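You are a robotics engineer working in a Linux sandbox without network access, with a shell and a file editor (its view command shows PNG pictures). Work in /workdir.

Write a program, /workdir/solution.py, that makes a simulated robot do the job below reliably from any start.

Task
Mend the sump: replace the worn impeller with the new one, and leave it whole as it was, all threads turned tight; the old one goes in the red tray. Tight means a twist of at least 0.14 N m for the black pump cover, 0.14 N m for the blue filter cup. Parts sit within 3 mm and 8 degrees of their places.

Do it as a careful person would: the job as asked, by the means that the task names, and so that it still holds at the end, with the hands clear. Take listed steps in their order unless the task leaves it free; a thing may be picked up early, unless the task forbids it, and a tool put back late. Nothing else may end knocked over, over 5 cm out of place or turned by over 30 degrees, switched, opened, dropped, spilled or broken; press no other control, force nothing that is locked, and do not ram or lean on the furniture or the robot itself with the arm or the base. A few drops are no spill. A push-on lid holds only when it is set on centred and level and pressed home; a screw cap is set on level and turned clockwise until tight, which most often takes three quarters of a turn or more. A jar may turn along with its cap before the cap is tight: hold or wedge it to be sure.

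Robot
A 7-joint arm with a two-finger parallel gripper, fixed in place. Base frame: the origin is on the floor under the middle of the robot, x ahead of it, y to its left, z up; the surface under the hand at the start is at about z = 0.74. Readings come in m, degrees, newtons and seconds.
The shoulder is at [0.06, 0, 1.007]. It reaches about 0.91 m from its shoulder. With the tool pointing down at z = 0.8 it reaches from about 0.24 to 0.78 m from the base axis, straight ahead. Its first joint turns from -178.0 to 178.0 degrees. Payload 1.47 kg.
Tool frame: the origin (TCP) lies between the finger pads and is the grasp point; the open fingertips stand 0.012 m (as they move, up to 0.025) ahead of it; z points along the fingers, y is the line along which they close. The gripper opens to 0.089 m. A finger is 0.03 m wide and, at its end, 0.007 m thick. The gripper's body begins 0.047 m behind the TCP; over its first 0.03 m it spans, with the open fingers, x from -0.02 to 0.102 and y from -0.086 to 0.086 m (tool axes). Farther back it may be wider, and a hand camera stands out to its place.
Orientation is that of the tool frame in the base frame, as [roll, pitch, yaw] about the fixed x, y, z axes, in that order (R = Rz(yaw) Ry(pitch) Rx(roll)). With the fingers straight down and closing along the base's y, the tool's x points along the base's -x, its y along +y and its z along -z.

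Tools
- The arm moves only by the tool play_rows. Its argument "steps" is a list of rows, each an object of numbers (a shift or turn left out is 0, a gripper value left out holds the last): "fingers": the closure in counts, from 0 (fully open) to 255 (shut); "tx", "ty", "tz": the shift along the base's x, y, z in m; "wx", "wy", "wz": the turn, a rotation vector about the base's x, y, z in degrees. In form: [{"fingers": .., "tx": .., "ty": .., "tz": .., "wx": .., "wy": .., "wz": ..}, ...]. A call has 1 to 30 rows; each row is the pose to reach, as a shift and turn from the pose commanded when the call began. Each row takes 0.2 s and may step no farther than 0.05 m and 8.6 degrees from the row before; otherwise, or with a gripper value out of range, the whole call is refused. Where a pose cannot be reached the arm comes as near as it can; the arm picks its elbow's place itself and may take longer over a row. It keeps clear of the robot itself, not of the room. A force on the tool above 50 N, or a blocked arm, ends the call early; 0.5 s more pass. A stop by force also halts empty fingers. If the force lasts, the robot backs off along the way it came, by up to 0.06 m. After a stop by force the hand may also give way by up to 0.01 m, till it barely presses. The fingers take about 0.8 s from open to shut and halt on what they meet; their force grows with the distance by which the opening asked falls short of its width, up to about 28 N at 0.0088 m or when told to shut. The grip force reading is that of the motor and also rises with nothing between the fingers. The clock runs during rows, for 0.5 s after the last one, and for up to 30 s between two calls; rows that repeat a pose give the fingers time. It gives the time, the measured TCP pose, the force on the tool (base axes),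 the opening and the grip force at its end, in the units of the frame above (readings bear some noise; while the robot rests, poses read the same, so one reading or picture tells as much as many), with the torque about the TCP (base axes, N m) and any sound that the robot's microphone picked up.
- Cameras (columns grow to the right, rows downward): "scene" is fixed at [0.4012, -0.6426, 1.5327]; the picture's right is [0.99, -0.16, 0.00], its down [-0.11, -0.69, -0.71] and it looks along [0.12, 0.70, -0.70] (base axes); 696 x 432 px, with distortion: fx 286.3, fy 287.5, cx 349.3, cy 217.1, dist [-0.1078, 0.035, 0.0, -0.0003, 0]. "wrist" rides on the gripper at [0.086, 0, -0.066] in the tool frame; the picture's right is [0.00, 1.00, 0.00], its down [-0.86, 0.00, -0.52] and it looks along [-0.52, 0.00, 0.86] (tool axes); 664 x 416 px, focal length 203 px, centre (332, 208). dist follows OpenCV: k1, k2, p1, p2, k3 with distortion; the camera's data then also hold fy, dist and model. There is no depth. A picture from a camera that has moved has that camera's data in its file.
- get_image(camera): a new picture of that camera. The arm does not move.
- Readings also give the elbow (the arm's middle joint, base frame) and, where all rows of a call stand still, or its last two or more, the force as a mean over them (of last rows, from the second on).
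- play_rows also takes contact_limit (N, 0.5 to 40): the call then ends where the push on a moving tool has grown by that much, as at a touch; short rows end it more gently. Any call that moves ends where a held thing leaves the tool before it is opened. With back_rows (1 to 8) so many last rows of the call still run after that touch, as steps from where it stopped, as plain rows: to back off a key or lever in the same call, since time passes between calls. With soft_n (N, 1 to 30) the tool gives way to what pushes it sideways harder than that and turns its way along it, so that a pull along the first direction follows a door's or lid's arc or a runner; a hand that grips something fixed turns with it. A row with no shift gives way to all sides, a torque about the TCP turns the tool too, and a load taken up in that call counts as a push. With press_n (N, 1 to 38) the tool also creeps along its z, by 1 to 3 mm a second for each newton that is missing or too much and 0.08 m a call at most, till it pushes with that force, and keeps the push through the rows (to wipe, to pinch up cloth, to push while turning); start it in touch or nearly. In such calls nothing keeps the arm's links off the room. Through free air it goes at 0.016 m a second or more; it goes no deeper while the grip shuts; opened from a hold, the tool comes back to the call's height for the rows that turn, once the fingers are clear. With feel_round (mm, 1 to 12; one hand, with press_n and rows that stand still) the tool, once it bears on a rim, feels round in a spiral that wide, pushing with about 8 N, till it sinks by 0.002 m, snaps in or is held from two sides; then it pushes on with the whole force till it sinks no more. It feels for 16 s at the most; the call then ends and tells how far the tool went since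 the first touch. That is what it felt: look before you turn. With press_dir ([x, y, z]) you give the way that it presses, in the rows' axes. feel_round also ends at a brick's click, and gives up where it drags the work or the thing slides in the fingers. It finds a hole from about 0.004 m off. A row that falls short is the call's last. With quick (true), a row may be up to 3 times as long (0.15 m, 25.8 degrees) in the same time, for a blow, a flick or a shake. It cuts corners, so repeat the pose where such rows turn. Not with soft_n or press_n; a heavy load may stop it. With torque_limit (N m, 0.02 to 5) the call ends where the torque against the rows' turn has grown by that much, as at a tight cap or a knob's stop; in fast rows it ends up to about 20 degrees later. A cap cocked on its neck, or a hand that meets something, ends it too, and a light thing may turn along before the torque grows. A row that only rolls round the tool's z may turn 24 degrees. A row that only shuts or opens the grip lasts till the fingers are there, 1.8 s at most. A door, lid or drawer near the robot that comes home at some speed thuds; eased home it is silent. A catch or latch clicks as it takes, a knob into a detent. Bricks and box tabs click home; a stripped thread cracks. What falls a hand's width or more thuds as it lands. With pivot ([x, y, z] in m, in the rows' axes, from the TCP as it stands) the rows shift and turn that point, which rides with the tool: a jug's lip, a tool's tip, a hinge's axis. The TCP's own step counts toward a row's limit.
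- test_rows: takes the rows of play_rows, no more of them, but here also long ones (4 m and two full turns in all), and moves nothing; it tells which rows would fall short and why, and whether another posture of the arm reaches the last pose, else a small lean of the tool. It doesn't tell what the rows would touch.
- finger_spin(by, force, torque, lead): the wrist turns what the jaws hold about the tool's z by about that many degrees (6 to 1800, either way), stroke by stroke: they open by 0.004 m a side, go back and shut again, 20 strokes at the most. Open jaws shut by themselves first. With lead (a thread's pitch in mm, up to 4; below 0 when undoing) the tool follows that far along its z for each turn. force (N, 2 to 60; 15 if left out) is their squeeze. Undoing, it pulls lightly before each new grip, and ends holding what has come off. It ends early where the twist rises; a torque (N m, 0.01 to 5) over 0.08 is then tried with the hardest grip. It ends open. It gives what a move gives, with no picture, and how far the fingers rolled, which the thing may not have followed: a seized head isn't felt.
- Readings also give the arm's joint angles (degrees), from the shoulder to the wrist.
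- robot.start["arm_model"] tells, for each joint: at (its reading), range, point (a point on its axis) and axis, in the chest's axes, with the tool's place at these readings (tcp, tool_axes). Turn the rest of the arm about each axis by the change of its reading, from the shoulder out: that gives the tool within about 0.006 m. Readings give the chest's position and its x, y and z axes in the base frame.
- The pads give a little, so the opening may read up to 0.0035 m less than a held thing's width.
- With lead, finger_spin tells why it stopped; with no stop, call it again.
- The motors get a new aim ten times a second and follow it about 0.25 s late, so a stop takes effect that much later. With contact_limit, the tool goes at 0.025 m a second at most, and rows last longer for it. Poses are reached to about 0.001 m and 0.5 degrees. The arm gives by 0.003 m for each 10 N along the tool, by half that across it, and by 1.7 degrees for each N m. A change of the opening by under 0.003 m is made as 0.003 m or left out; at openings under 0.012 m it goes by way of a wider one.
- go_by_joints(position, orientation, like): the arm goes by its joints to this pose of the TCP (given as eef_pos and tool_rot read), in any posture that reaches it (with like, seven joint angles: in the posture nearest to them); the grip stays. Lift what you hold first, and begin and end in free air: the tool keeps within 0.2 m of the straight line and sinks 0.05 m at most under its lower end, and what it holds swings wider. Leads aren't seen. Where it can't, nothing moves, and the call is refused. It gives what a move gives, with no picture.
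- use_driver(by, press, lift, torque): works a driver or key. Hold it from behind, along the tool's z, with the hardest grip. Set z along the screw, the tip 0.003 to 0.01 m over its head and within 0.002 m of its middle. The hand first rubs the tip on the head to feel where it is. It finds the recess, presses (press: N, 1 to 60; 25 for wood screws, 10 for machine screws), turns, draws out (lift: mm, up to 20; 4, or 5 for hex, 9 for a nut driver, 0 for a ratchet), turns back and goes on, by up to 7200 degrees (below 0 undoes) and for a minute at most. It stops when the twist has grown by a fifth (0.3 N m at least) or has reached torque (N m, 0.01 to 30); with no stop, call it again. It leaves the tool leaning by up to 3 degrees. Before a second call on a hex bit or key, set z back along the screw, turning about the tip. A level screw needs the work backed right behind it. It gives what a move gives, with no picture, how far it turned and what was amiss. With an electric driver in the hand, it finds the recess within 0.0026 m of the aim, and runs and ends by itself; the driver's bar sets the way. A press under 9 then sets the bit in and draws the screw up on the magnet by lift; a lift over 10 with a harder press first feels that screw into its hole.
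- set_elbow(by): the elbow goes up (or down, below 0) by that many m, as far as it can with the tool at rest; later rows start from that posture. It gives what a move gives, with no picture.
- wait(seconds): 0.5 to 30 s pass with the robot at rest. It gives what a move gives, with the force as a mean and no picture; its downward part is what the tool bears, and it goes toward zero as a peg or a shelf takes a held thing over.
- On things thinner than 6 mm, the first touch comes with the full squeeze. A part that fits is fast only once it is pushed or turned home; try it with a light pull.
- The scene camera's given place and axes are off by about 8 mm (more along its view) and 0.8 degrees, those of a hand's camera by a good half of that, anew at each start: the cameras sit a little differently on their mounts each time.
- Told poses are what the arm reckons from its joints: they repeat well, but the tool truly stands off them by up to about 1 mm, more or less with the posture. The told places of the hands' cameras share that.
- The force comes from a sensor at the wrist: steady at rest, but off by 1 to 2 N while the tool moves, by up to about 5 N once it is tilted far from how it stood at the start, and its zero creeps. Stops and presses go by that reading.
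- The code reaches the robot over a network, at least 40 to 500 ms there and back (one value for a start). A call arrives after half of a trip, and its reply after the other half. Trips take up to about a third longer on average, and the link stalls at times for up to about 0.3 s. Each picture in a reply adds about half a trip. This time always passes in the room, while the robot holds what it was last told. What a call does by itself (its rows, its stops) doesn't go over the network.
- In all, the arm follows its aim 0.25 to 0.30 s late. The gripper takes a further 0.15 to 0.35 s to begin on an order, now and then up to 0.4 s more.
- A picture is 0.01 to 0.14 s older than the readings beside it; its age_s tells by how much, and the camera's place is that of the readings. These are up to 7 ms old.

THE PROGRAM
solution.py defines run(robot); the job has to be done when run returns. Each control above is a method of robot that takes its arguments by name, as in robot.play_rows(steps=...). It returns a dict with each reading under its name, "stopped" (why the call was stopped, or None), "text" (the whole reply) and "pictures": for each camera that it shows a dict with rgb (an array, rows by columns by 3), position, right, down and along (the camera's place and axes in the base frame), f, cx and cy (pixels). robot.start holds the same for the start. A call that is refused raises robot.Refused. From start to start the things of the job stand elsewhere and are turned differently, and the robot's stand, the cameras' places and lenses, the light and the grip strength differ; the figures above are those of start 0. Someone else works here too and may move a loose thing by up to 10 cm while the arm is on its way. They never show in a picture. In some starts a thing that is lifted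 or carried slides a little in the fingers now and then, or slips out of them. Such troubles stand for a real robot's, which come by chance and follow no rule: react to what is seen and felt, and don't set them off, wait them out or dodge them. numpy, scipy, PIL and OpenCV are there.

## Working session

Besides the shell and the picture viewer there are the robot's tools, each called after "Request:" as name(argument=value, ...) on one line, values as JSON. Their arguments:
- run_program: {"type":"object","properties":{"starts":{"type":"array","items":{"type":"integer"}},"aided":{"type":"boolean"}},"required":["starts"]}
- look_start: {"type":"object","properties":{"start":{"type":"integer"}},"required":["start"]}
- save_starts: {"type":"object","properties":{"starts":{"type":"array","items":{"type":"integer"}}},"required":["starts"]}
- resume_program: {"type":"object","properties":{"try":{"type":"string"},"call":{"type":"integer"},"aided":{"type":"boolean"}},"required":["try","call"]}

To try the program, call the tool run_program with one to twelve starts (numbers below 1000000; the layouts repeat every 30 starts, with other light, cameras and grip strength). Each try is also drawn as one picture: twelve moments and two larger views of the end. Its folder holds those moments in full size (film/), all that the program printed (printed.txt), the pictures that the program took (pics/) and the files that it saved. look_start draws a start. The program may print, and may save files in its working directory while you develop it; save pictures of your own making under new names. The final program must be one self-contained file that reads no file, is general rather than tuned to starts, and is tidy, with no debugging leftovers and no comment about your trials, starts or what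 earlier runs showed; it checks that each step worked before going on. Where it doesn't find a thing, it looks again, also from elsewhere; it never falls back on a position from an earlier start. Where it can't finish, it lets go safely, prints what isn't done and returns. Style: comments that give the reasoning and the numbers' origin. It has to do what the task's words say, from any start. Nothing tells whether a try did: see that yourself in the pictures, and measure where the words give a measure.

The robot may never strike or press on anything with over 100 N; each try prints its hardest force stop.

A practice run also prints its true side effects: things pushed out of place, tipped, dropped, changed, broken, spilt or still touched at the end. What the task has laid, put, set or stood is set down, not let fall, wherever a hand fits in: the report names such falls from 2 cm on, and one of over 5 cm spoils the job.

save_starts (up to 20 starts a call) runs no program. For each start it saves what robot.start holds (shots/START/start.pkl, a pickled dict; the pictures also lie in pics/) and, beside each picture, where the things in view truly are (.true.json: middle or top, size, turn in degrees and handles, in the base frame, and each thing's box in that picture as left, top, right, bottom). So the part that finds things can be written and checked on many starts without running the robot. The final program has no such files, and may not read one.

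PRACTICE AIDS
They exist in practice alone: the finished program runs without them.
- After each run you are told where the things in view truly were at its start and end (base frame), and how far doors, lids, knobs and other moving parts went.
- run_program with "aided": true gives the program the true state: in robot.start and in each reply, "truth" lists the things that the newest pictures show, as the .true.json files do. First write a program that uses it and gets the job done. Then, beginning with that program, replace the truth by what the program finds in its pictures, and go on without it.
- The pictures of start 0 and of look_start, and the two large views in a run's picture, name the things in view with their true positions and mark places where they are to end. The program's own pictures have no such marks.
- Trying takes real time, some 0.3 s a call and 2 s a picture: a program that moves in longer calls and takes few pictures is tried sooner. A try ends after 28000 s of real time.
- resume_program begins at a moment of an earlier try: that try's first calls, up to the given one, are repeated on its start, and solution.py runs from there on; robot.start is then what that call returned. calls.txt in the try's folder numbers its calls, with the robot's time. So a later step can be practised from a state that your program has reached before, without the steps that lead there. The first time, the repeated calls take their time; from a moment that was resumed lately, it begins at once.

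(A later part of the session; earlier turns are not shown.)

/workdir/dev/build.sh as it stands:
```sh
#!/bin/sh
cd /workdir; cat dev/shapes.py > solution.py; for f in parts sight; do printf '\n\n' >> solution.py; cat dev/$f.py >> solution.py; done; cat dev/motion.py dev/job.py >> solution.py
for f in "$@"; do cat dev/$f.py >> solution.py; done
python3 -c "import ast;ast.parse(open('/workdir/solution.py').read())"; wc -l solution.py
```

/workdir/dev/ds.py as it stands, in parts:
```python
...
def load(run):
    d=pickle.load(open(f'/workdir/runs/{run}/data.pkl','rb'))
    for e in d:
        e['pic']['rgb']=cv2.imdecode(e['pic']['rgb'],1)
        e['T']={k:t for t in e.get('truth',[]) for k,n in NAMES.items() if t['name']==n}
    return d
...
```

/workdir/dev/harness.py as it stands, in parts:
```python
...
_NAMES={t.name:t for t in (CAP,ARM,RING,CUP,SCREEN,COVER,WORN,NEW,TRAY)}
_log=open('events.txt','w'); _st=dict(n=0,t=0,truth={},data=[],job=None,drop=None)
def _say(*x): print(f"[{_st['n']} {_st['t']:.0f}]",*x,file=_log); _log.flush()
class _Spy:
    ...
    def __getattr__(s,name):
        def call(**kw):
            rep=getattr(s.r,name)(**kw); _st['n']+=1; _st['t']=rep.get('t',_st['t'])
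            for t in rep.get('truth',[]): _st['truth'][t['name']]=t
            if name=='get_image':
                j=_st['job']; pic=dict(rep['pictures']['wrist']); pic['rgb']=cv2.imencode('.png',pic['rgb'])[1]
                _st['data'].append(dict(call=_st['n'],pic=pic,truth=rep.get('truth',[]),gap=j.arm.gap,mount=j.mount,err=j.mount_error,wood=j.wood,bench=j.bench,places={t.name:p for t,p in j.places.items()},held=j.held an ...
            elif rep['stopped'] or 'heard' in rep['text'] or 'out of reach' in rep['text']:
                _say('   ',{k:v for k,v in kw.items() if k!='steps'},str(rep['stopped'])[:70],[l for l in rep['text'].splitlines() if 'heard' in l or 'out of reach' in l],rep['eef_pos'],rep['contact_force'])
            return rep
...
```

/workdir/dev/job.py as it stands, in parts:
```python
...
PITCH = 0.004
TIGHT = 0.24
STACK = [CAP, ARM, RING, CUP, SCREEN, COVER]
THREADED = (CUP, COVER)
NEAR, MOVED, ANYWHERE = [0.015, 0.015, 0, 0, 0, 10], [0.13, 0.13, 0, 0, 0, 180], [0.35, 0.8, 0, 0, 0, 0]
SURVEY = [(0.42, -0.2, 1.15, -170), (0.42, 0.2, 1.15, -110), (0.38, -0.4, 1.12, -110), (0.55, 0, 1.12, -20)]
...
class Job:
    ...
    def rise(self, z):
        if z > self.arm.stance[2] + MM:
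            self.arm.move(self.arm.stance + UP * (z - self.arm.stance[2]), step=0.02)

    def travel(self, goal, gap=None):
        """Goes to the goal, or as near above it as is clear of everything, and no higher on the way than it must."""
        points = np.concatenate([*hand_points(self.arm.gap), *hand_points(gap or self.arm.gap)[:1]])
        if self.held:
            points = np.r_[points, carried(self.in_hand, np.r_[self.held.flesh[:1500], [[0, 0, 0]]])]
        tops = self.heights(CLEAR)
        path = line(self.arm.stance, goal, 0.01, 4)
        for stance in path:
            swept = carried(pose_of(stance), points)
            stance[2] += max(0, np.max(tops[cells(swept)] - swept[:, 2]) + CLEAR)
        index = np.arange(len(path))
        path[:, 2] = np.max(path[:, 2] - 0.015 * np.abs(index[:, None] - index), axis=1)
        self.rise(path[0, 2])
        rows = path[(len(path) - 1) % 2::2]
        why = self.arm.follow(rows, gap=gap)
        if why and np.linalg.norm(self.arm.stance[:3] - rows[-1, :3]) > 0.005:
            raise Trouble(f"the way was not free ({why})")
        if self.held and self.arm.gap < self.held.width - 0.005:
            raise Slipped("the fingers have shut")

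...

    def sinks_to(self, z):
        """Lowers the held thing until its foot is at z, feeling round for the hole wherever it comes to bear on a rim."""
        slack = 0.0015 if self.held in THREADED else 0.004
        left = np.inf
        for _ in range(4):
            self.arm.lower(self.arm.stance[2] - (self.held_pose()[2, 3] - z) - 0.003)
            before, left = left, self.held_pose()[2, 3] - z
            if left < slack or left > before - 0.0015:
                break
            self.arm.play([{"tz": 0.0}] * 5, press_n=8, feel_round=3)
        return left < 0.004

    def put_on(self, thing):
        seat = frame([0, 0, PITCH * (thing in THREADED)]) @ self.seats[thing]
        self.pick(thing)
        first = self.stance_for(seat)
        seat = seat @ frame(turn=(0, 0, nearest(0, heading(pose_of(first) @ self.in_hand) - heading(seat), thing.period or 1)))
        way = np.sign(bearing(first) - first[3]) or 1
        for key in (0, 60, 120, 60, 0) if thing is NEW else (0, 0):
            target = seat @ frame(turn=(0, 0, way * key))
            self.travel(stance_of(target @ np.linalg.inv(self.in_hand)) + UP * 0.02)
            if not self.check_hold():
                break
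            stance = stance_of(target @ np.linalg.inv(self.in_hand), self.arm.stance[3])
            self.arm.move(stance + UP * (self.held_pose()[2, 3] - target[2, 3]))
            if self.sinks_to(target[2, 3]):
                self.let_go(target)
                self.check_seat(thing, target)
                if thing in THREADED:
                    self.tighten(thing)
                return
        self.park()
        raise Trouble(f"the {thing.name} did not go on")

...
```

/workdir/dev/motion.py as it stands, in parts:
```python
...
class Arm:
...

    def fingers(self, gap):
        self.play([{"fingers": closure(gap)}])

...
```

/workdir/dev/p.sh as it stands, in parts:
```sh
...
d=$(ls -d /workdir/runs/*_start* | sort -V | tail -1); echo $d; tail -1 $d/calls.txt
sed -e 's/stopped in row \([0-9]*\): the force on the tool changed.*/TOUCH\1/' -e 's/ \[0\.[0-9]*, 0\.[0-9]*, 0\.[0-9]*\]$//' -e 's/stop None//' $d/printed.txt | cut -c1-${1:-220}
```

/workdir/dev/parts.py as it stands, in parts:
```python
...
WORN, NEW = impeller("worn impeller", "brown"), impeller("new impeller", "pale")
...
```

```bash
cd /workdir; sed -n '55,400p' runs/023_start2/events.txt | cut -c1-175 | sed 's/stopped in row/row/; s/the force on the tool changed by as much as was aske/touch/'
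```

```text
[73 139] < comes_free 0.0 
[73 139] > wind
[83 164] < wind 372.0 
[83 164] > comes_free
[84 165] < comes_free 1.0 
[84 165] > park
[87 172]     {'contact_limit': 3} row 4: touch [] [0.4792, -0.111, 0.8094] [-0.3, 0.0, 0.7]
[92 181]   loc cup 1 sp 0.015 q 0.65 [0.4794, -0.112, 0.7688] yaw -90.5 tilt 0.0 d [-0.6, -2.0, 0.0] err [0.4, 0.0, -0.1] y -90.0 t 0 0.4s
[92 181] > take_off steel screen
[94 186]   loc screen 1 sp 0.015 q 0.74 [0.6498, -0.2603, 0.8211] yaw -89.4 tilt 0.0 d [-0.5, -0.5, 0.0] err [-0.2, 0.7, 0.1] y -90.0 t 0 0.3s
[94 186] > plan_grip steel screen
[94 186] < plan_grip [  0.6498  -0.2603   0.8421 -89.3912  -0.       0.    ] 
[96 189]   loc screen 1 sp 0.006 q 0.74 [0.6501, -0.2604, 0.8211] yaw -89.4 tilt 0.0 d [0.3, -0.1, 0.0] err [0.1, 0.6, 0.1] y -90.0 t 0 0.3s
[100 197]   loc screen 1 sp 0.004 q 0.79 [0.6495, -0.2599, 0.8211] yaw -89.0 tilt 0.0 d [-0.6, 0.5, 0.0] err [0.5, 0.1, 0.1] y -89.0 t 0 0.4s
[100 197] > park
[103 207]     {'contact_limit': 3} row 4: touch [] [0.4593, 0.0699, 0.7698] [0.1, 0.0, -0.6]
[107 212]   loc screen 1 sp 0.015 q 0.81 [0.4595, 0.07, 0.7491] yaw -90.0 tilt 0.0 d [-0.5, -0.0, 0.0] err [0.5, -0.0, 0.1] y -90.0 t 0 0.4s
[107 212] > take_off black pump cover
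[109 218]   loc cover 1 sp 0.015 q 0.64 [0.6502, -0.2598, 0.8296] yaw -89.9 tilt 0.0 d [-0.1, 0.0, 0.0] err [0.2, 0.2, -0.4] y -90.0 t 0 0.4s
[109 218] > plan_grip black pump cover
[109 218] < plan_grip [  0.6502  -0.2598   0.8431 -89.91    -0.       0.    ] 
[111 220]   loc cover 1 sp 0.006 q 0.64 [0.6503, -0.2597, 0.8296] yaw -89.9 tilt 0.0 d [0.1, 0.1, 0.0] err [0.3, 0.3, -0.4] y -90.0 t 0 0.3s
[115 229]   loc cover 1 sp 0.004 q 0.48 [0.6502, -0.2594, 0.8296] yaw -89.9 tilt 0.0 d [-0.1, 0.4, 0.0] err [0.2, 0.6, -0.4] y -90.0 t 0 0.4s
[115 229] > comes_free
[117 232] < comes_free 0.0 
[117 232] > wind
[127 258] < wind 372.0 
[127 258] > comes_free
[128 259] < comes_free 1.0 
[128 259] > park
[131 267]     {'contact_limit': 3} row 4: touch [] [0.3301, -0.2707, 0.8071] [-0.1, 0.0, 0.3]
[136 278]   loc cover 1 sp 0.015 q 0.64 [0.3302, -0.2703, 0.7936] yaw -89.9 tilt 0.0 d [0.2, -0.3, 0.0] err [0.2, -0.3, -0.4] y -90.0 t 0 0.5s
[136 278] > discard worn impeller
[139 286]   loc tray 1 sp 0.015 q 0.62 [0.76, 0.0397, 0.7526] yaw -90.0 tilt 0.0 d [-2.3, 0.5, 0.0] err [0.0, -0.3, 0.6] y -90.0 t 0 0.5s
[141 291]   loc impeller 1 sp 0.015 q 0.48 [0.6502, -0.2595, 0.7906] yaw -90.1 tilt 0.0 d [-0.1, 0.4, 0.0] err [0.2, 0.5, 0.6] y -90.0 t 0 0.4s
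[141 291] > plan_grip worn impeller
[141 291] < plan_grip [  0.6502  -0.2595   0.8171 -90.0513   0.       0.    ] 
[143 294]   loc impeller 1 sp 0.006 q 0.53 [0.65, -0.2597, 0.7906] yaw -89.9 tilt 0.0 d [-0.2, -0.3, 0.0] err [-0.0, 0.3, 0.6] y -90.0 t 0 0.4s
[147 300]   loc impeller 1 sp 0.004 q 0.46 [0.65, -0.2594, 0.7906] yaw -90.2 tilt 0.0 d [0.0, 0.3, 0.0] err [-0.0, 0.6, -0.4] y -90.0 t 2 0.7s
[150 307]   loc tray 1 sp 0.13 q 0.44 [0.7596, 0.0403, 0.7526] yaw -89.9 tilt 0.0 d [-0.4, 0.6, 0.0] err [-0.4, 0.3, 0.6] y -90.0 t 0 1.3s
[151 311]     {'contact_limit': 3} row 5: touch [] [0.7597, 0.0398, 0.7833] [0.1, -0.1, 0.0]
[155 317]   loc tray 1 sp 0.015 q 0.62 [0.7603, 0.0398, 0.7526] yaw -89.9 tilt 0.0 d [0.7, -0.5, 0.0] err [0.3, -0.2, 0.6] y -90.0 t 0 0.4s
[157 319]   loc impeller 1 sp 0.015 q 0.50 [0.7598, 0.0392, 0.7566] yaw 2.5 tilt 0.0 d [0.9, -0.9, 0.0] err [-0.2, -0.8, 0.6] y 3.0 t 0 0.4s
[157 319] > put_on new impeller
[160 328]   loc impeller 1 sp 0.015 q 0.40 [0.549, -0.4003, 0.7526] yaw 0.5 tilt 0.0 d [-0.3, -0.1, 0.0] err [-0.0, -0.3, 0.6] y 24.0 t 0 0.3s
[160 328] > plan_grip new impeller
[160 328] < plan_grip [ 0.549  -0.4003  0.7791  0.4598 -0.     -0.    ] 
[161 330]     {} None ['out of reach, approached as far as the arm can: row 2 (row 2: joint 1 at its end (1 is at the shoulder); short by 0.004 m and 4.0 degrees)'] [0.5477, -
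[161 330] ! put_on the way was not free (out of reach)
[161 330] > put_on new impeller
[163 331]   loc impeller 1 sp 0.015 q 0.40 [0.5491, -0.4006, 0.7526] yaw 0.2 tilt 0.0 d [0.1, -0.2, 0.0] err [0.1, -0.6, 0.6] y 24.0 t 0 0.3s
[163 331] > plan_grip new impeller
[163 331] < plan_grip [ 0.5491 -0.4006  0.7791  0.2442 -0.     -0.    ] 
[165 336]   loc impeller 1 sp 0.006 q 0.35 [0.5491, -0.4002, 0.7526] yaw 0.0 tilt 0.0 d [-0.0, 0.4, 0.0] err [0.1, -0.2, 0.6] y 24.0 t 0 0.4s
[169 342]   loc impeller 1 sp 0.004 q 0.37 [0.5494, -0.401, 0.7526] yaw -0.5 tilt 0.0 d [0.2, -0.9, 0.0] err [0.4, -0.0, -0.4] y 25.0 t 0 0.4s
[172 347]   loc impeller 1 sp 0.01 q 0.55 [0.6508, -0.26, 0.8145] yaw -90.0 tilt 0.5 d [0.0, -0.1, 0.1] err [-0.2, -0.0, 0.5] y -65.0 t 0 0.2s
[173 349] > sinks_to
[174 351]     {'contact_limit': 4} row 3: touch [] [0.6497, -0.2608, 0.8299] [-0.1, 0.3, 0.7]
[175 361]     {'press_n': 8, 'feel_round': 3} row 5: it sank and bears again, or is held from two sides;  [] [0.6477, -0.2607, 0.8302] [0.3, 0.3, 0.2]
[176 362]     {'contact_limit': 4} row 2: touch [] [0.6482, -0.2608, 0.8298] [0.6, 0.2, 0.6]
[176 362] < sinks_to 0.0 left 0.0123
[179 366]   loc impeller 1 sp 0.01 q 0.66 [0.6508, -0.2587, 0.8151] yaw -29.9 tilt 1.5 d [-0.4, 0.2, 0.4] err [0.8, 0.3, 0.1] y -5.0 t 1 0.2s
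[180 368] > sinks_to
[181 369]     {'contact_limit': 4} row 3: touch [] [0.6499, -0.2603, 0.8304] [-0.2, 0.0, 0.9]
[183 388]     {'contact_limit': 4} row 2: touch [] [0.6475, -0.2605, 0.8301] [0.3, 0.0, 0.1]
[183 388] < sinks_to 0.0 left 0.0129
[186 392]   loc impeller 1 sp 0.01 q 0.54 [0.6513, -0.2586, 0.8153] yaw 32.3 tilt 0.7 d [0.6, 0.5, 0.9] err [1.3, 0.4, 1.3] y 56.0 t 1 0.3s
[187 394] > sinks_to
[188 396]     {'contact_limit': 4} row 3: touch [] [0.6497, -0.2601, 0.8299] [0.1, 0.0, 0.8]
[190 407]     {'contact_limit': 4} row 1: touch [] [0.6499, -0.2479, 0.8302] [0.0, 0.4, 1.0]
[190 407] < sinks_to 0.0 left 0.0140
[193 411]   loc impeller 1 sp 0.01 q 0.64 [0.6513, -0.2573, 0.8159] yaw -31.4 tilt 1.7 d [-0.0, 0.1, 1.2] err [2.3, -0.3, 1.9] y -6.0 t 4 0.1s
[194 412] > sinks_to
[195 414]     {'contact_limit': 4} row 3: touch [] [0.648, -0.2604, 0.8295] [0.1, 0.2, 0.9]
[197 432]     {'contact_limit': 4} row 2: touch [] [0.6454, -0.2606, 0.829] [2.5, 0.3, 1.6]
[197 432] < sinks_to 0.0 left 0.0140
[200 436]   loc impeller 1 sp 0.01 q 0.46 [0.6489, -0.2589, 0.8128] yaw -88.7 tilt 1.3 d [0.0, 0.4, -0.9] err [0.9, -0.9, -0.2] y -63.0 t 3 0.2s
[201 438] > sinks_to
[202 440]     {'contact_limit': 4} row 3: touch [] [0.65, -0.2595, 0.8279] [0.5, 0.5, 0.7]
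[203 449]     {'press_n': 8, 'feel_round': 3} row 5: it sank and bears again, or is held from two sides;  [] [0.6484, -0.2591, 0.8266] [0.6, -0.1, 0.2]
[204 450]     {'contact_limit': 4} row 2: touch [] [0.6487, -0.2592, 0.8263] [0.8, 0.2, 0.5]
[205 460]     {'press_n': 8, 'feel_round': 3} row 5: it sank and bears again, or is held from two sides;  [] [0.6468, -0.2584, 0.8274] [1.2, 0.5, 1.0]
[206 462]     {'contact_limit': 4} row 2: touch [] [0.6478, -0.2585, 0.8263] [1.0, 0.2, 0.8]
[206 462] < sinks_to 0.0 left 0.0105
[206 462] > park
[209 470]     {'contact_limit': 3} row 4: touch [] [0.3306, -0.4193, 0.7773] [0.6, 0.1, 0.3]
[213 475]   loc impeller 1 sp 0.015 q 0.40 [0.3314, -0.4179, 0.7526] yaw -89.5 tilt 0.0 d [1.4, 2.1, -0.0] err [0.4, 0.1, 0.6] y -67.0 t 0 0.3s
[213 475] ! put_on the new impeller did not go on
[213 475] > put_on new impeller
[215 477]   loc impeller 1 sp 0.015 q 0.39 [0.3317, -0.4181, 0.7526] yaw -89.6 tilt 0.0 d [0.3, -0.2, 0.0] err [0.7, -0.1, 0.6] y -67.0 t 0 0.4s
[215 477] > plan_grip new impeller
[215 477] < plan_grip [  0.3317  -0.4181   0.7791 -89.607   -0.       0.    ] 
[217 480]   loc impeller 1 sp 0.006 q 0.01 [0.3315, -0.4177, 0.7526] yaw -89.4 tilt 0.0 d [-0.2, 0.4, 0.0] err [-46.5, -68.7, 0.6] y -63.0 t 0 0.3s
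[217 480] ! put_on the new impeller has moved
[217 480] > put_on new impeller
[219 483]   loc impeller 1 sp 0.015 q 0.01 [0.3315, -0.4173, 0.7526] yaw -88.9 tilt 0.0 d [-0.1, 0.8, 0.0] err [-46.5, -68.3, 0.6] y -63.0 t 0 0.3s
[219 483]   loc impeller 1 sp 0.13 q 0.51 [0.3776, -0.3492, 0.7526] yaw -62.8 tilt 0.0 d [46.0, 68.9, 0.0] err [-0.4, -0.2, 0.6] y -63.0 t 0 0.5s
[219 483] > plan_grip new impeller
[219 483] < plan_grip [  0.3776  -0.3492   0.7791 -62.8393  -0.       0.    ] 
[221 487]   loc impeller 1 sp 0.006 q 0.58 [0.3788, -0.3488, 0.7526] yaw -62.9 tilt 0.0 d [1.2, 0.4, 0.0] err [0.8, 0.2, 0.6] y -63.0 t 0 0.3s
[225 493]   loc impeller 1 sp 0.004 q 0.49 [0.378, -0.3489, 0.7526] yaw -62.7 tilt 0.0 d [-0.8, -0.0, 0.0] err [0.0, 0.1, -0.4] y -63.0 t 0 0.3s
[228 499]   loc impeller 1 sp 0.01 q 0.56 [0.6503, -0.2603, 0.8138] yaw -89.6 tilt 0.3 d [-0.0, -0.1, -0.1] err [0.3, -0.3, -0.2] y -90.0 t 0 0.2s
[229 500] > sinks_to
[230 502] < sinks_to 1.0 left -0.0030
[231 504] > check_seat new impeller
[236 511]   loc impeller 2 sp 0.004 q 0.60 [0.6501, -0.2599, 0.7905] yaw -90.2 tilt 0.1 d [-0.2, -0.1, -0.1] err [0.1, 0.1, 0.5] y -90.0 t 0 0.7s
[236 511] > put_on black pump cover
[238 517]   loc cover 1 sp 0.015 q 0.64 [0.3303, -0.2706, 0.7936] yaw -89.9 tilt 0.0 d [0.1, -0.3, 0.0] err [0.3, -0.6, -0.4] y -90.0 t 0 0.4s
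[238 517] > plan_grip black pump cover
[238 517] < plan_grip [  0.3303  -0.2706   0.8071 -89.91    -0.       0.    ] 
[240 520]   loc cover 1 sp 0.006 q 0.68 [0.3302, -0.2702, 0.7936] yaw -89.9 tilt 0.0 d [-0.1, 0.4, 0.0] err [0.2, -0.2, -0.4] y -90.0 t 0 0.4s
[244 528]   loc cover 1 sp 0.004 q 0.50 [0.33, -0.27, 0.7936] yaw -89.9 tilt 0.0 d [-0.2, 0.2, 0.0] err [-0.0, 0.0, -0.4] y -90.0 t 0 0.4s
[247 534]   loc cover 1 sp 0.01 q 0.72 [0.6505, -0.2597, 0.8713] yaw -89.9 tilt 0.2 d [-0.0, 0.0, -0.1] err [0.5, 0.3, -0.7] y -90.0 t 0 0.2s
[248 536] > sinks_to
[249 539]     {'contact_limit': 4} row 6: touch [] [0.6499, -0.2602, 0.8468] [0.2, -0.3, 0.9]
[249 539] < sinks_to 1.0 left 0.0000
[250 540] > check_seat black pump cover
[255 548]   loc cover 2 sp 0.004 q 0.67 [0.6503, -0.2599, 0.833] yaw -89.9 tilt 0.0 d [-0.0, -0.0, -0.6] err [0.3, 0.1, -1.0] y -90.0 t 0 0.6s
[255 548] > tighten black pump cover
[257 554]   loc cover 1 sp 0.015 q 0.58 [0.6502, -0.2601, 0.8336] yaw -89.9 tilt 0.0 d [-0.1, -0.3, 0.0] err [0.2, -0.1, -0.4] y -90.0 t 0 0.4s
[257 554] > plan_grip black pump cover
[257 554] < plan_grip [  0.6502  -0.2601   0.8471 -89.91    -0.       0.    ] 
[259 556]   loc cover 1 sp 0.006 q 0.57 [0.6501, -0.2599, 0.8336] yaw -89.9 tilt 0.0 d [-0.1, 0.2, 0.0] err [0.1, 0.1, -0.4] y -90.0 t 0 0.3s
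[263 564]   loc cover 1 sp 0.004 q 0.41 [0.6501, -0.2595, 0.8336] yaw -89.9 tilt 0.0 d [0.0, 0.3, 0.0] err [0.1, 0.5, -0.4] y -90.0 t 0 0.4s
[270 579] > wind
[279 602] < wind -310.0 
[279 602] > wind
[280 609]     {'torque_limit': 0.18} row 20: the torque grew by the amount asked; the commanded  [] [0.6498, -0.2596, 0.8421] [1.2, 1.9, 0.4]
[280 609] < wind -38.6591 
[288 618] > put_on steel screen
[291 625]   loc screen 1 sp 0.015 q 0.81 [0.4594, 0.0699, 0.7491] yaw -90.0 tilt 0.0 d [-0.1, -0.1, 0.0] err [0.4, -0.1, 0.1] y -90.0 t 0 0.4s
[291 625] > plan_grip steel screen
[291 625] < plan_grip [ 4.59400e-01  6.99000e-02  7.70100e-01 -9.00276e+01  0.00000e+00
  0.00000e+00] 
[293 628]   loc screen 1 sp 0.006 q 0.76 [0.4592, 0.0698, 0.7491] yaw -89.8 tilt 0.0 d [-0.2, -0.1, 0.0] err [0.2, -0.2, 0.1] y -90.0 t 0 0.6s
[297 635]   loc screen 1 sp 0.004 q 0.76 [0.458, 0.0699, 0.7491] yaw -89.8 tilt 0.0 d [-1.2, 0.1, 0.0] err [0.0, -0.1, 0.1] y -90.0 t 0 0.5s
[301 642]   loc screen 1 sp 0.01 q 0.86 [0.6507, -0.2597, 0.907] yaw -89.8 tilt 0.1 d [0.0, -0.0, 0.0] err [0.7, 0.3, -0.0] y -90.0 t 0 0.2s
[302 644] > sinks_to
[303 649]     {'contact_limit': 4} row 10: the force on the tool changed by as much as was ask [] [0.6499, -0.2607, 0.842] [0.2, 0.4, 0.6]
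[303 649] < sinks_to 1.0 left -0.0002
[304 650] > check_seat steel screen
[309 658]   loc screen 2 sp 0.004 q 0.74 [0.6504, -0.2604, 0.8208] yaw -90.1 tilt 0.0 d [0.1, -0.6, -0.3] err [0.4, 0.6, -0.2] y -90.0 t 0 0.5s
[309 658] > put_on blue filter cup
[312 664]   loc cup 1 sp 0.015 q 0.67 [0.4792, -0.112, 0.7688] yaw -91.2 tilt 0.0 d [-0.2, -0.1, -0.0] err [0.2, -0.0, -0.2] y -90.0 t 0 0.4s
[312 664] > plan_grip blue filter cup
[312 664] < plan_grip [  0.4792  -0.112    0.8101 -91.2343   0.       0.    ] 
[314 666]   loc cup 1 sp 0.006 q 0.57 [0.4793, -0.1119, 0.7688] yaw -91.3 tilt 0.0 d [0.1, 0.2, 0.0] err [0.3, 0.1, -0.2] y -90.0 t 0 0.4s
[318 672]   loc cup 1 sp 0.004 q 0.52 [0.4789, -0.1119, 0.7688] yaw -91.5 tilt 0.0 d [-0.4, -0.0, -0.0] err [-0.1, 0.1, -0.2] y -92.0 t 0 0.3s
[321 677]   loc cup 1 sp 0.01 q 0.67 [0.5841, -0.2601, 0.8637] yaw -90.0 tilt 0.5 d [-0.0, 0.0, -0.3] err [0.1, 0.9, -0.3] y -90.0 t 0 0.1s
[322 678] > sinks_to
[323 682]     {'contact_limit': 4} row 7: touch [] [0.5842, -0.2598, 0.8494] [0.0, 0.5, 0.8]
[323 682] < sinks_to 1.0 left 0.0000
[324 683] > check_seat blue filter cup
[329 691]   loc cup 2 sp 0.004 q 0.67 [0.5843, -0.2596, 0.8081] yaw -89.5 tilt 0.9 d [-0.0, 0.3, -0.8] err [0.3, 0.4, -0.9] y -90.0 t 0 0.4s
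[329 691] > tighten blue filter cup
[331 696]   loc cup 1 sp 0.015 q 0.67 [0.5841, -0.2598, 0.8088] yaw -89.7 tilt 0.0 d [-0.2, 0.2, -0.0] err [0.1, 0.2, -0.2] y -90.0 t 0 0.2s
[331 696] > plan_grip blue filter cup
[331 696] < plan_grip [  0.5841  -0.2598   0.8501 -89.7232  -0.       0.    ] 
[333 698]   loc cup 1 sp 0.006 q 0.55 [0.584, -0.2598, 0.8088] yaw -90.6 tilt 0.0 d [-0.1, -0.1, 0.0] err [-0.0, 0.2, -0.2] y -90.0 t 0 0.2s
[337 703]   loc cup 1 sp 0.004 q 0.53 [0.5842, -0.2598, 0.8088] yaw -90.9 tilt 0.0 d [0.2, 0.0, 0.0] err [0.2, 0.2, -0.2] y -91.0 t 0 0.3s
[344 717] > wind
[353 741] < wind -310.0 
[353 741] > wind
[354 747]     {'torque_limit': 0.18} row 19: the torque grew by the amount asked; the commanded  [] [0.5836, -0.2592, 0.8445] [1.3, 1.6, 0.2]
[354 747] < wind -35.9352 
[366 762] > put_on yellow bearing ring
[369 766]   loc ring 1 sp 0.015 q 0.59 [0.6002, -0.04, 0.7461] yaw -89.9 tilt 0.0 d [-0.0, -0.3, 0.0] err [0.2, 0.0, 0.1] y -90.0 t 0 0.4s
[369 766] > plan_grip yellow bearing ring
[369 766] < plan_grip [ 6.002e-01 -4.000e-02  7.666e-01 -8.991e+01 -0.000e+00  0.000e+00] 
[371 769]   loc ring 1 sp 0.006 q 0.70 [0.5998, -0.0397, 0.7461] yaw -89.9 tilt 0.0 d [-0.4, 0.2, 0.0] err [-0.2, 0.3, 0.1] y -90.0 t 0 0.8s
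[375 776]   loc ring 1 sp 0.004 q 0.70 [0.5996, -0.0396, 0.7461] yaw -89.9 tilt 0.0 d [-0.2, 0.1, 0.0] err [0.6, 0.4, 0.1] y -90.0 t 0 0.4s
[378 782]   loc ring 1 sp 0.01 q 0.64 [0.6504, -0.2598, 0.9039] yaw -89.9 tilt 0.5 d [0.1, 0.1, -0.1] err [0.4, 0.2, -0.1] y -90.0 t 0 0.2s
[379 784] > sinks_to
[380 787]     {'contact_limit': 4} row 7: touch [] [0.6502, -0.2602, 0.871] [0.1, 0.3, 0.8]
[380 787] < sinks_to 1.0 left -0.0001
[381 788] > check_seat yellow bearing ring
[386 796]   loc ring 2 sp 0.004 q 0.73 [0.6505, -0.2603, 0.8497] yaw -89.9 tilt 0.2 d [0.2, -0.5, -0.4] err [0.5, 0.7, -0.3] y -90.0 t 0 0.6s
[386 796] > put_on grey spray arm
[387 801]     {} None ['out of reach, approached as far as the arm can: row 17 (row 17: joint 1 at its end (1 is at the shoulder); short by 0.005 m and 2.0 degrees)'] [0.4554,
[387 801] ! put_on the way was not free (out of reach)
[387 801] > put_on grey spray arm
[388 802]     {} None ['out of reach, approached as far as the arm can: row 1 (row 1: joint 1 at its end (1 is at the shoulder); short by 0.005 m and 2.0 degrees)'] [0.4541, -
[388 802] ! put_on the way was not free (out of reach)
[388 802] > put_on grey spray arm
[389 803]     {} None ['out of reach, approached as far as the arm can: row 1 (row 1: joint 1 at its end (1 is at the shoulder); short by 0.005 m and 2.0 degrees)'] [0.4525, -
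[389 803] ! put_on the way was not free (out of reach)
[389 803] > put_on grey spray arm
[390 804]     {} None ['out of reach, approached as far as the arm can: row 2 (row 2: joint 1 at its end (1 is at the shoulder); short by 0.013 m and 5.0 degrees)'] [0.4478, -
[390 804] ! put_on the way was not free (out of reach)
[390 804] > put_on grey spray arm
[391 805]     {} None ['out of reach, approached as far as the arm can: row 2 (row 2: joint 1 at its end (1 is at the shoulder); short by 0.012 m and 5.0 degrees)'] [0.4479, -
[391 805] ! put_on the way was not free (out of reach)
[391 805] > put_on grey spray arm
[392 806]     {} None ['out of reach, approached as far as the arm can: row 2 (row 2: joint 1 at its end (1 is at the shoulder); short by 0.012 m and 5.0 degrees)'] [0.4471, -
[392 806] ! put_on the way was not free (out of reach)
[393 808]     {} None ['out of reach, approached as far as the arm can: row 1 (row 1: joint 1 at its end (1 is at the shoulder); short by 0.007 m and 0.0 degrees)'] [0.4475, -
```

View /workdir/runs/023_start2/film.png

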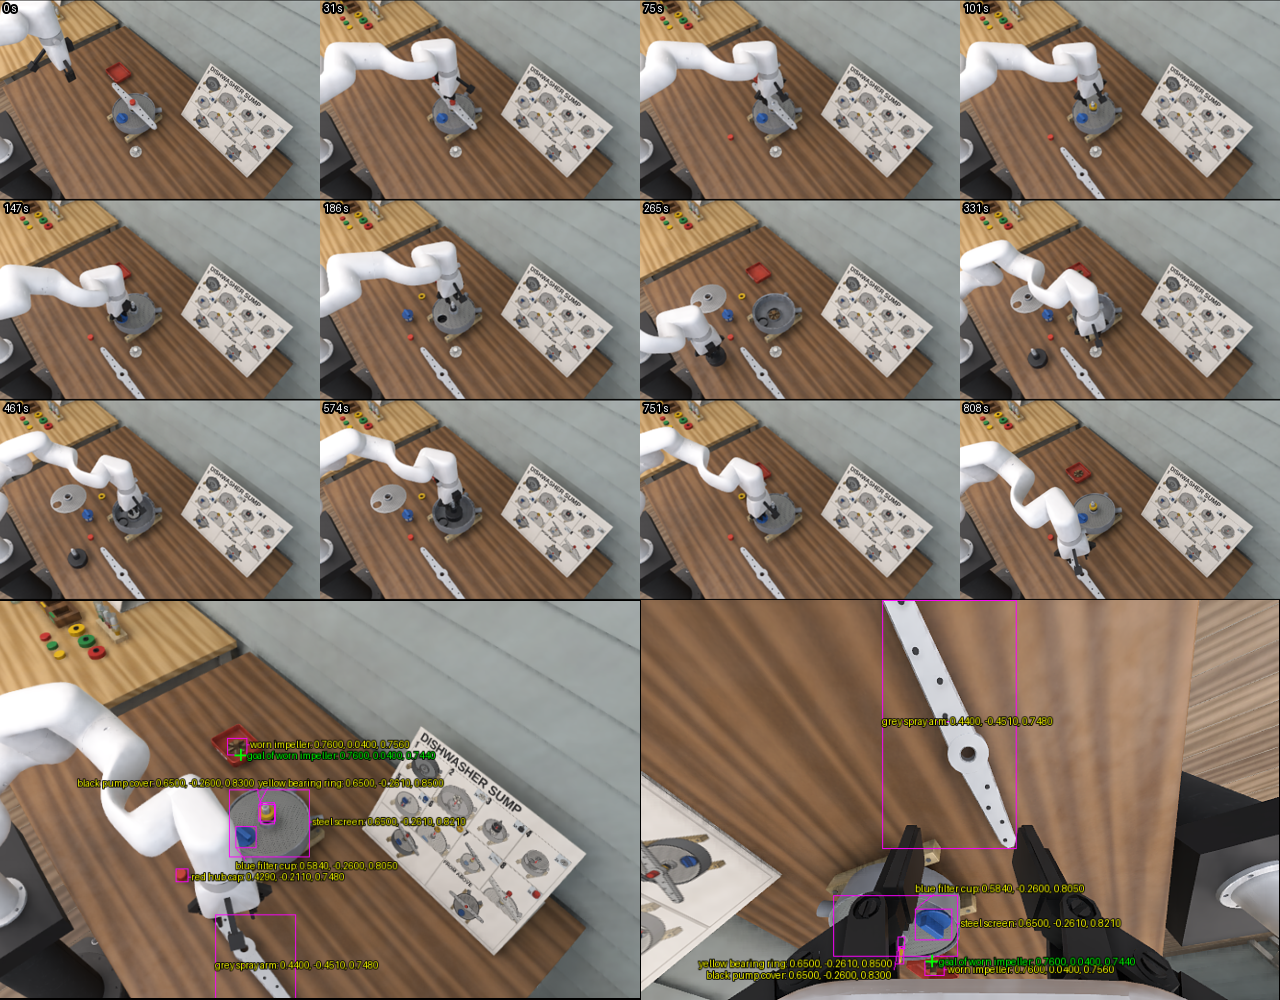

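```bash
cd /workdir; ls runs/023_start2; head -c 1500 runs/023_start2/calls.txt; python3 - <<'E'
import pickle
d=pickle.load(open('/workdir/shots/0/start.pkl','rb')) if __import__('os').path.exists('/workdir/shots/0/start.pkl') else None
print(d.keys()); print(d['arm_model'])
E
```

```text
calls.txt
data.pkl
events.txt
film
film.png
map.png
pics
printed.txt
solution.py
1 1.2 s go_by_joints
2 2.4 s play_rows
3 2.7 s get_image
4 8.2 s play_rows
5 8.4 s get_image
6 11.3 s play_rows
7 11.6 s get_image
8 16.5 s play_rows
9 16.7 s get_image
10 20.3 s play_rows
11 20.5 s get_image
12 22.8 s play_rows
13 23.1 s get_image
14 31.3 s play_rows
15 33.1 s play_rows
16 34.0 s play_rows
17 35.9 s play_rows
18 41.1 s play_rows
19 45.7 s play_rows
20 45.9 s get_image
21 48.3 s play_rows
22 48.5 s get_image
23 50.2 s play_rows
24 52.3 s play_rows
25 54.4 s play_rows
26 54.6 s get_image
27 56.5 s play_rows
28 60.3 s play_rows
29 62.5 s play_rows
30 63.8 s play_rows
31 65.2 s play_rows
32 67.8 s play_rows
33 68.1 s get_image
34 71.9 s play_rows
35 72.1 s get_image
36 74.6 s play_rows
37 74.8 s get_image
38 76.5 s play_rows
39 79.1 s play_rows
40 81.0 s play_rows
41 81.3 s get_image
42 83.7 s play_rows
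43 87.9 s play_rows
44 90.0 s play_rows
45 91.6 s play_rows
46 93.0 s play_rows
47 95.5 s play_rows
48 95.8 s get_image
49 100.7 s play_rows
50 101.0 s get_image
51 103.3 s play_rows
52 103.6 s get_image
53 105.2 s play_rows
54 107.6 s play_rows
55 109.5 s play_rows
56 109.8 s get_image
57 111.8 s play_rows
58 115.3 s play_rows
59 117.5 s play_rows
60 118.8 s play_rows
61 120.2 s play_rows
62 122.8 s play_rows
63 123.0 s get_image
64 126.8 s play_rows
65 127.1 s get_image
66 128.9 s play_rows
67 129.2 s get_image
68 130.8 s play_rows
69 134.2 s play_rows
70 135.7 s play_rows
71 136.0 s get_image
72 137.6 s play_rows
73 138.8 s play_rows
74 143.6 s play_rows
75 14dict_keys(['stopped', 'text', 't', 'eef_pos', 'tool_rot', 'contact_force', 'moment', 'finger_gap', 'finger_force', 'joint angles', 'elbow', 'chest position', 'chest axes', 'pictures', 'arm_model'])
{'at': [-68.56, 0.33, -1.97, 92.04, -0.01, 87.63, 109.46], 'range': [[-175.0, 175.0], [-116.0, 118.0], [-175.0, 175.0], [-3.0, 181.0], [-175.0, 175.0], [-95.0, 178.0], [-175.0, 175.0]], 'point': [[0.06, 0.0, 0.0], [0.06, 0.0, 0.0], [0.0606, -0.0016, 0.293], [0.0781, -0.0511, 0.2927], [0.1933, -0.3767, 0.356], [0.1933, -0.3767, 0.356], [0.2186, -0.4484, 0.259]], 'axis': [[0.0, 0.0, 1.0], [0.9308, 0.3656, 0.0], [0.0021, -0.0053, 1.0], [0.9428, 0.3334, -0.0002], [0.3331, -0.942, -0.0414], [0.9428, 0.3334, -0.0003], [-0.0003, -0.0001, -1.0]], 'slides': [False, False, False, False, False, False, False], 'tcp': [0.2186, -0.4484, 0.1092], 'tool_axes': [[-1.0, -0.0003, 0.0003], [-0.0003, 1.0, -0.0001], [-0.0003, -0.0001, -1.0]]}
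```

```bash
cd /workdir; python3 - <<'E'
import re
p='dev/job.py'; s=open(p).read()
s=s.replace("NEAR, MOVED, ANYWHERE = [0.015, 0.015, 0, 0, 0, 10]","NEAR, MOVED, ANYWHERE = [0.015, 0.015, 0, 0, 0, 30]")
s=s.replace("""        self.rise(path[0, 2])
""","""        self.rise(path[0, 2])
        self.arm.raise_elbow()
""")
s=s.replace("""    def sinks_to(self, z):""","""    def sinks_to(self, z, feel):""")
s=s.replace("if left < slack or left > before - 0.0015:","if left < slack or left > before - 0.0015 or not feel:")
s=s.replace("for key in (0, 60, 120, 60, 0) if thing is NEW else (0, 0):","""keys = (0, 60, 120) if thing is NEW else (0,)
        for key, feel in [*[(key, False) for key in keys], *[(key, True) for key in keys[::-1] + keys]]:""")
s=s.replace("self.sinks_to(target[2, 3])","self.sinks_to(target[2, 3], feel)")
s=s.replace("TIGHT = 0.24","TIGHT = 0.26")
open(p,'w').write(s)
p='dev/motion.py'; s=open(p).read()
s=s.replace("""    def fingers(self, gap):""","""    def raise_elbow(self):
        if abs(self.now["joint angles"][2]) > 15:
            self.now = self.robot.set_elbow(by=0.2)

    def fingers(self, gap):""")
open(p,'w').write(s)
p='dev/harness.py'; s=open(p).read()
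s=s.replace("""            if name=='get_image':""","""            if 'joint angles' in rep: print(_st['n'],name,rep['joint angles'],rep['eef_pos'],rep['tool_rot'],rep['contact_force'],rep['moment'],rep['finger_gap'],file=_jl,flush=True)
            if name=='get_image':""")
s=s.replace("_log=open('events.txt','w');","_log=open('events.txt','w'); _jl=open('joints.txt','w'); np.set_printoptions(suppress=True,linewidth=200);")
s=s.replace("str(rep['stopped'])[:70]","str(rep['stopped']).replace('stopped in ','').replace('the force on the tool changed by as much as was asked','touch')[:60]")
open(p,'w').write(s)
E
sh dev/build.sh harness
```

```text
1085 solution.py
```

Request:
run_program(starts=[2], aided=true)

```text
start 2: the program ran to its end; ended at 771 s after 418 calls; force stops 0; side effects: none; picture: runs/024_start2/film.png
truly, at the start (base frame, m): new impeller middle [0.549, -0.4, 0.752], turned 24.0 degrees; steel screen middle [0.65, -0.26, 0.821], turned -90.0 degrees; grey spray arm middle [0.65, -0.26, 0.864], turned -90.0 degrees; black pump cover middle [0.65, -0.26, 0.83], turned -90.0 degrees; blue filter cup middle [0.584, -0.26, 0.805], turned -90.0 degrees; red hub cap middle [0.65, -0.26, 0.882], turned -90.0 degrees; sump tray top [0.76, 0.04, 0.744], turned -90.0 degrees
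truly, at the end (base frame, m): steel screen middle [0.65, -0.26, 0.821], turned -90.0 degrees; grey spray arm middle [0.65, -0.261, 0.864], turned -90.0 degrees; blue filter cup middle [0.584, -0.26, 0.805], turned -85.0 degrees; red hub cap middle [0.65, -0.26, 0.882], turned -90.0 degrees; worn impeller middle [0.76, 0.04, 0.756], turned 3.0 degrees; sump tray top [0.76, 0.04, 0.744], turned -90.0 degrees; red tray middle [0.76, 0.04, 0.752], turned -90.0 degrees
black pump cover: turned by 357 degrees to 0.26 N m
blue filter cup: turned by 355 degrees to 0.27 N m
The sump is mended and whole; the worn impeller lies in the red tray.
```

```bash
cd /workdir; d=$(ls -d runs/* | tail -1); grep -B1 set_elbow $d/joints.txt | cut -c1-130 | head -50; awk 'NR%12==0' $d/joints.txt | cut -c1-100
```

```text
12 play_rows [-46.8, 38.6, 35.4, 73.8, -22.2, 74.5, -103.3] [0.6399, -0.2507, 0.939] [-179.8, 0.1, 91.8] [-0.1, -0.1, 0.0] [0.02, 
14 set_elbow [-41.1, 36.5, 26.2, 73.8, -16.0, 73.4, -106.6] [0.6402, -0.2507, 0.9397] [-179.8, 0.0, 91.8] [0.1, 0.0, 0.1] [0.0, 0.
--
48 play_rows [-32.5, 27.5, -21.4, 93.3, 11.2, 61.2, 62.8] [0.4387, -0.4507, 0.9002] [-179.8, 0.0, -119.8] [0.3, 0.0, 0.2] [0.01, 0
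50 set_elbow [-32.5, 27.5, -21.4, 93.3, 11.2, 61.2, 62.7] [0.4388, -0.4507, 0.8999] [-179.8, 0.0, -119.8] [0.2, -0.1, 0.2] [0.02, 
--
87 play_rows [-46.5, 27.0, 24.5, 93.8, -12.5, 61.8, -120.3] [0.5837, -0.2597, 0.9046] [-180.0, 0.1, 101.9] [0.2, -0.1, -0.1] [0.03
88 set_elbow [-46.5, 27.0, 24.5, 93.9, -12.5, 61.8, -120.3] [0.5837, -0.2597, 0.9044] [-180.0, 0.1, 101.9] [0.2, 0.0, -0.3] [0.0, 
--
92 play_rows [-42.4, 5.5, 27.8, 134.7, -4.3, 40.7, -101.7] [0.4796, -0.1104, 0.8374] [-179.9, 0.2, 90.2] [0.2, -0.2, -0.2] [0.05, 
93 set_elbow [-42.4, 5.5, 27.8, 134.7, -4.3, 40.7, -101.7] [0.4794, -0.1103, 0.8372] [-179.8, 0.2, 90.2] [0.1, -0.2, -0.2] [0.04, 
--
95 play_rows [-34.2, -2.3, 19.2, 131.2, 1.3, 50.9, 69.0] [0.4788, -0.1106, 0.9001] [-179.7, 0.1, -84.8] [0.2, 0.1, 0.2] [0.0, 0.03
97 set_elbow [-34.2, -2.3, 19.2, 131.2, 1.3, 50.8, 68.9] [0.4789, -0.1105, 0.9] [-179.7, 0.1, -84.8] [0.2, 0.0, 0.2] [0.02, 0.04, 
98 play_rows [-33.9, 38.2, 15.3, 71.7, -9.8, 71.5, 75.2] [0.6494, -0.2596, 0.922] [179.9, 0.1, -93.8] [0.1, 0.0, 0.2] [0.0, 0.02, 
100 set_elbow [-33.9, 38.1, 15.3, 71.8, -9.8, 71.4, 75.2] [0.6493, -0.2597, 0.9221] [180.0, 0.1, -93.8] [0.1, 0.1, 0.2] [-0.01, 0.
--
107 play_rows [-34.4, 38.0, 15.9, 71.1, -10.1, 72.2, 71.0] [0.6492, -0.2605, 0.9283] [-179.9, 0.1, -89.6] [0.1, 0.0, -1.4] [0.0, 0
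108 set_elbow [-34.4, 38.0, 15.9, 71.2, -10.1, 72.1, 71.1] [0.6492, -0.2603, 0.9278] [-179.9, 0.1, -89.6] [0.1, -0.1, -1.3] [0.01,
--
112 play_rows [-21.4, 7.4, 30.7, 142.0, -6.6, 31.9, 104.5] [0.4592, 0.0699, 0.7943] [179.9, 0.2, -89.8] [0.1, 0.1, -0.1] [-0.02, 0
113 set_elbow [-21.4, 7.4, 30.7, 142.0, -6.7, 31.9, 104.5] [0.4593, 0.0699, 0.7943] [179.9, 0.2, -89.8] [0.2, 0.1, 0.0] [-0.02, 0.
114 play_rows [-21.3, -8.4, 30.7, 136.4, 5.5, 51.2, 65.7] [0.4584, 0.0698, 0.9003] [179.7, 0.1, -60.1] [-0.1, -0.1, -0.1] [0.02, 0
116 set_elbow [-21.3, -8.4, 30.7, 136.4, 5.5, 51.2, 65.8] [0.4584, 0.0701, 0.9007] [179.8, 0.1, -60.1] [0.0, 0.0, 0.0] [0.0, -0.01
--
138 play_rows [-54.6, 48.8, 48.8, 74.2, -36.3, 72.6, -107.6] [0.6493, -0.2602, 0.8853] [179.9, 0.0, 102.3] [0.4, 0.1, -0.9] [-0.01
139 set_elbow [-40.0, 40.7, 23.6, 75.7, -16.4, 66.7, -117.4] [0.649, -0.2605, 0.8855] [179.8, 0.1, 102.3] [0.2, -0.3, -0.8] [0.04,
--
143 play_rows [-60.6, -9.5, 15.3, 143.3, 3.7, 45.8, -138.6] [0.329, -0.2702, 0.8747] [179.8, 0.0, 90.5] [0.0, 0.0, 0.0] [0.01, 0.0
144 set_elbow [-60.6, -9.4, 15.4, 143.3, 3.7, 45.8, -138.6] [0.3291, -0.2702, 0.8745] [179.9, 0.0, 90.5] [0.0, 0.0, -0.1] [0.01, 0
--
146 play_rows [-80.7, -15.2, 34.4, 140.4, 10.7, 52.5, 61.1] [0.329, -0.2709, 0.9073] [-179.9, -0.1, -114.8] [0.1, 0.3, 0.0] [-0.05
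148 set_elbow [-80.7, -15.1, 34.5, 140.5, 10.7, 52.5, 61.0] [0.3288, -0.2707, 0.9069] [-179.9, -0.1, -114.7] [0.2, -0.1, 0.1] [0.0
--
150 play_rows [-13.3, 59.4, 41.1, 45.7, -34.5, 84.0, 81.9] [0.7519, 0.0381, 0.9008] [179.7, 0.3, -67.0] [0.1, -0.1, 0.3] [0.02, 0.
152 set_elbow [-13.4, 59.4, 41.1, 45.8, -34.5, 84.0, 81.9] [0.7518, 0.038, 0.9007] [179.7, 0.3, -67.0] [0.1, -0.2, 0.2] [0.03, 0.0
153 play_rows [-48.8, 43.9, 38.5, 73.6, -27.1, 71.3, 83.8] [0.6497, -0.2606, 0.9002] [-179.7, -0.1, -93.5] [0.4, 0.0, 0.1] [0.01, 
155 set_elbow [-31.6, 38.5, 11.3, 74.4, -7.5, 67.8, 73.8] [0.6493, -0.2605, 0.9001] [-179.9, 0.0, -93.6] [0.2, 0.2, 0.0] [-0.01, 0
--
167 play_rows [-8.8, 61.7, 25.6, 52.1, -23.9, 70.7, 9.5] [0.7585, 0.0401, 0.8088] [179.9, 0.3, 3.0] [0.3, 0.1, 0.0] [0.0, 0.03, 0.
168 set_elbow [-4.8, 60.3, 16.8, 52.5, -15.6, 69.4, 6.4] [0.7587, 0.0397, 0.8089] [179.9, 0.3, 3.0] [0.1, 0.1, 0.2] [0.0, 0.02, 0.
--
210 play_rows [-36.8, 38.4, 20.8, 68.4, -13.5, 75.4, -33.1] [0.6501, -0.2596, 0.9464] [179.6, 0.2, 16.3] [0.4, 0.2, 0.0] [-0.01, 0
212 set_elbow [-36.8, 38.4, 20.7, 68.4, -13.5, 75.4, -33.1] [0.6501, -0.2597, 0.9464] [179.6, 0.2, 16.2] [0.5, 0.3, 0.1] [-0.03, 0
--
278 play_rows [-37.5, 39.5, 20.4, 73.6, -13.7, 69.4, -32.8] [0.6488, -0.2601, 0.9037] [-179.9, 0.1, 16.2] [0.3, 0.1, 0.6] [-0.03, 
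279 set_elbow [-37.5, 39.5, 20.4, 73.6, -13.7, 69.4, -32.7] [0.6488, -0.2602, 0.9037] [-179.9, 0.1, 16.2] [0.3, 0.2, 0.5] [-0.03, 
--
297 play_rows [-47.9, 27.5, 26.1, 94.8, -13.5, 60.6, -31.7] [0.583, -0.2598, 0.8977] [179.9, -0.2, 13.9] [0.3, 0.0, 0.6] [0.01, 0.
299 set_elbow [-47.9, 27.5, 26.0, 94.8, -13.5, 60.6, -31.6] [0.583, -0.2598, 0.8978] [179.9, -0.2, 13.8] [0.3, 0.1, 0.7] [-0.01, 0
18 play_rows [-18.8, 37.6, -7.5, 73.0, 5.0, 69.3, 67.2] [0.6504, -0.2605, 0.9146] [-179.6, 0.0, -93.
33 play_rows [-17.2, -3.6, -12.4, 132.5, -0.9, 51.2, 70.4] [0.4285, -0.21, 0.9002] [179.8, 0.2, -99.
50 set_elbow [-32.5, 27.5, -21.4, 93.3, 11.2, 61.2, 62.7] [0.4388, -0.4507, 0.8999] [-179.8, 0.0, -1
66 play_rows [-15.0, 26.0, -13.9, 94.3, 7.1, 60.6, 65.2] [0.5833, -0.2603, 0.8992] [180.0, 0.2, -96.
81 play_rows [-19.9, 27.5, -7.8, 96.6, 4.4, 56.2, 42.2] [0.5836, -0.2601, 0.8697] [-179.9, 0.1, -71.
93 set_elbow [-42.4, 5.5, 27.8, 134.7, -4.3, 40.7, -101.7] [0.4794, -0.1103, 0.8372] [-179.8, 0.2, 9
109 play_rows [-18.9, 7.1, 28.1, 142.0, -5.8, 32.1, 103.6] [0.4589, 0.0697, 0.7946] [179.7, 0.2, -89
125 play_rows [-32.8, 41.8, 12.6, 78.5, -9.2, 60.6, 71.0] [0.6498, -0.2598, 0.8431] [-179.8, 0.3, -8
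137 play_rows [-54.8, 51.0, 47.9, 76.3, -38.1, 69.0, -106.6] [0.6495, -0.2603, 0.852] [179.9, 0.0, 1
150 play_rows [-13.3, 59.4, 41.1, 45.7, -34.5, 84.0, 81.9] [0.7519, 0.0381, 0.9008] [179.7, 0.3, -67
167 play_rows [-8.8, 61.7, 25.6, 52.1, -23.9, 70.7, 9.5] [0.7585, 0.0401, 0.8088] [179.9, 0.3, 3.0] 
185 play_rows [-20.2, 41.8, -5.7, 78.1, 5.9, 60.7, 77.1] [0.6497, -0.2602, 0.8412] [179.9, 1.4, -104
202 play_rows [-26.1, 39.0, 3.2, 75.2, -2.3, 65.8, 67.3] [0.6504, -0.2611, 0.8853] [-180.0, -0.1, -8
219 play_rows [-25.8, 40.9, 2.8, 78.5, -2.2, 60.4, 67.4] [0.6499, -0.2602, 0.8474] [-179.8, -0.2, -9
232 play_rows [-34.4, 40.8, 15.4, 77.0, -11.8, 63.7, -15.3] [0.6496, -0.2599, 0.8648] [179.5, 0.2, -
244 play_rows [-24.0, 41.5, 0.4, 78.3, -0.5, 60.4, 57.5] [0.6498, -0.2592, 0.8419] [179.8, 0.0, -81.
256 play_rows [-23.2, 41.5, -0.7, 78.2, 0.4, 60.5, 62.8] [0.6499, -0.2591, 0.8418] [179.8, 0.0, -86.
272 play_rows [-25.0, 41.6, 1.7, 78.2, -1.3, 60.3, 67.0] [0.6507, -0.26, 0.8418] [-180.0, 0.1, -90.1
289 play_rows [-35.1, 25.5, 10.5, 93.8, -5.2, 61.1, 66.5] [0.5844, -0.2606, 0.9049] [180.0, -0.1, -8
306 play_rows [-33.8, 29.3, 8.7, 97.3, -5.1, 54.0, 67.7] [0.584, -0.2605, 0.8504] [179.9, 0.2, -90.9
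319 play_rows [-43.3, 29.3, 20.2, 95.7, -11.5, 57.5, -14.3] [0.5838, -0.2609, 0.8683] [-179.8, 0.4, 
331 play_rows [-31.3, 29.5, 5.6, 97.7, -3.0, 53.1, 57.0] [0.5839, -0.2596, 0.8445] [-179.9, 0.4, -81
345 play_rows [-13.3, 26.7, 9.6, 111.7, -6.3, 41.8, 89.6] [0.5989, -0.0401, 0.7965] [-179.8, 0.1, -8
361 play_rows [-32.5, 27.7, -21.4, 93.0, 11.3, 61.2, 62.9] [0.4391, -0.452, 0.9005] [-179.7, 0.0, -1
377 play_rows [-15.6, 37.7, -12.5, 70.4, 8.0, 72.7, 65.5] [0.6496, -0.2604, 0.9319] [-180.0, 0.0, -9
395 play_rows [-20.5, 37.7, -5.0, 70.7, 3.5, 71.9, 64.1] [0.6506, -0.2602, 0.926] [-180.0, 0.2, -89.
410 play_rows [-19.4, 38.0, -6.6, 72.0, 4.3, 70.2, 67.3] [0.6507, -0.2606, 0.9159] [-180.0, 0.0, -93
```

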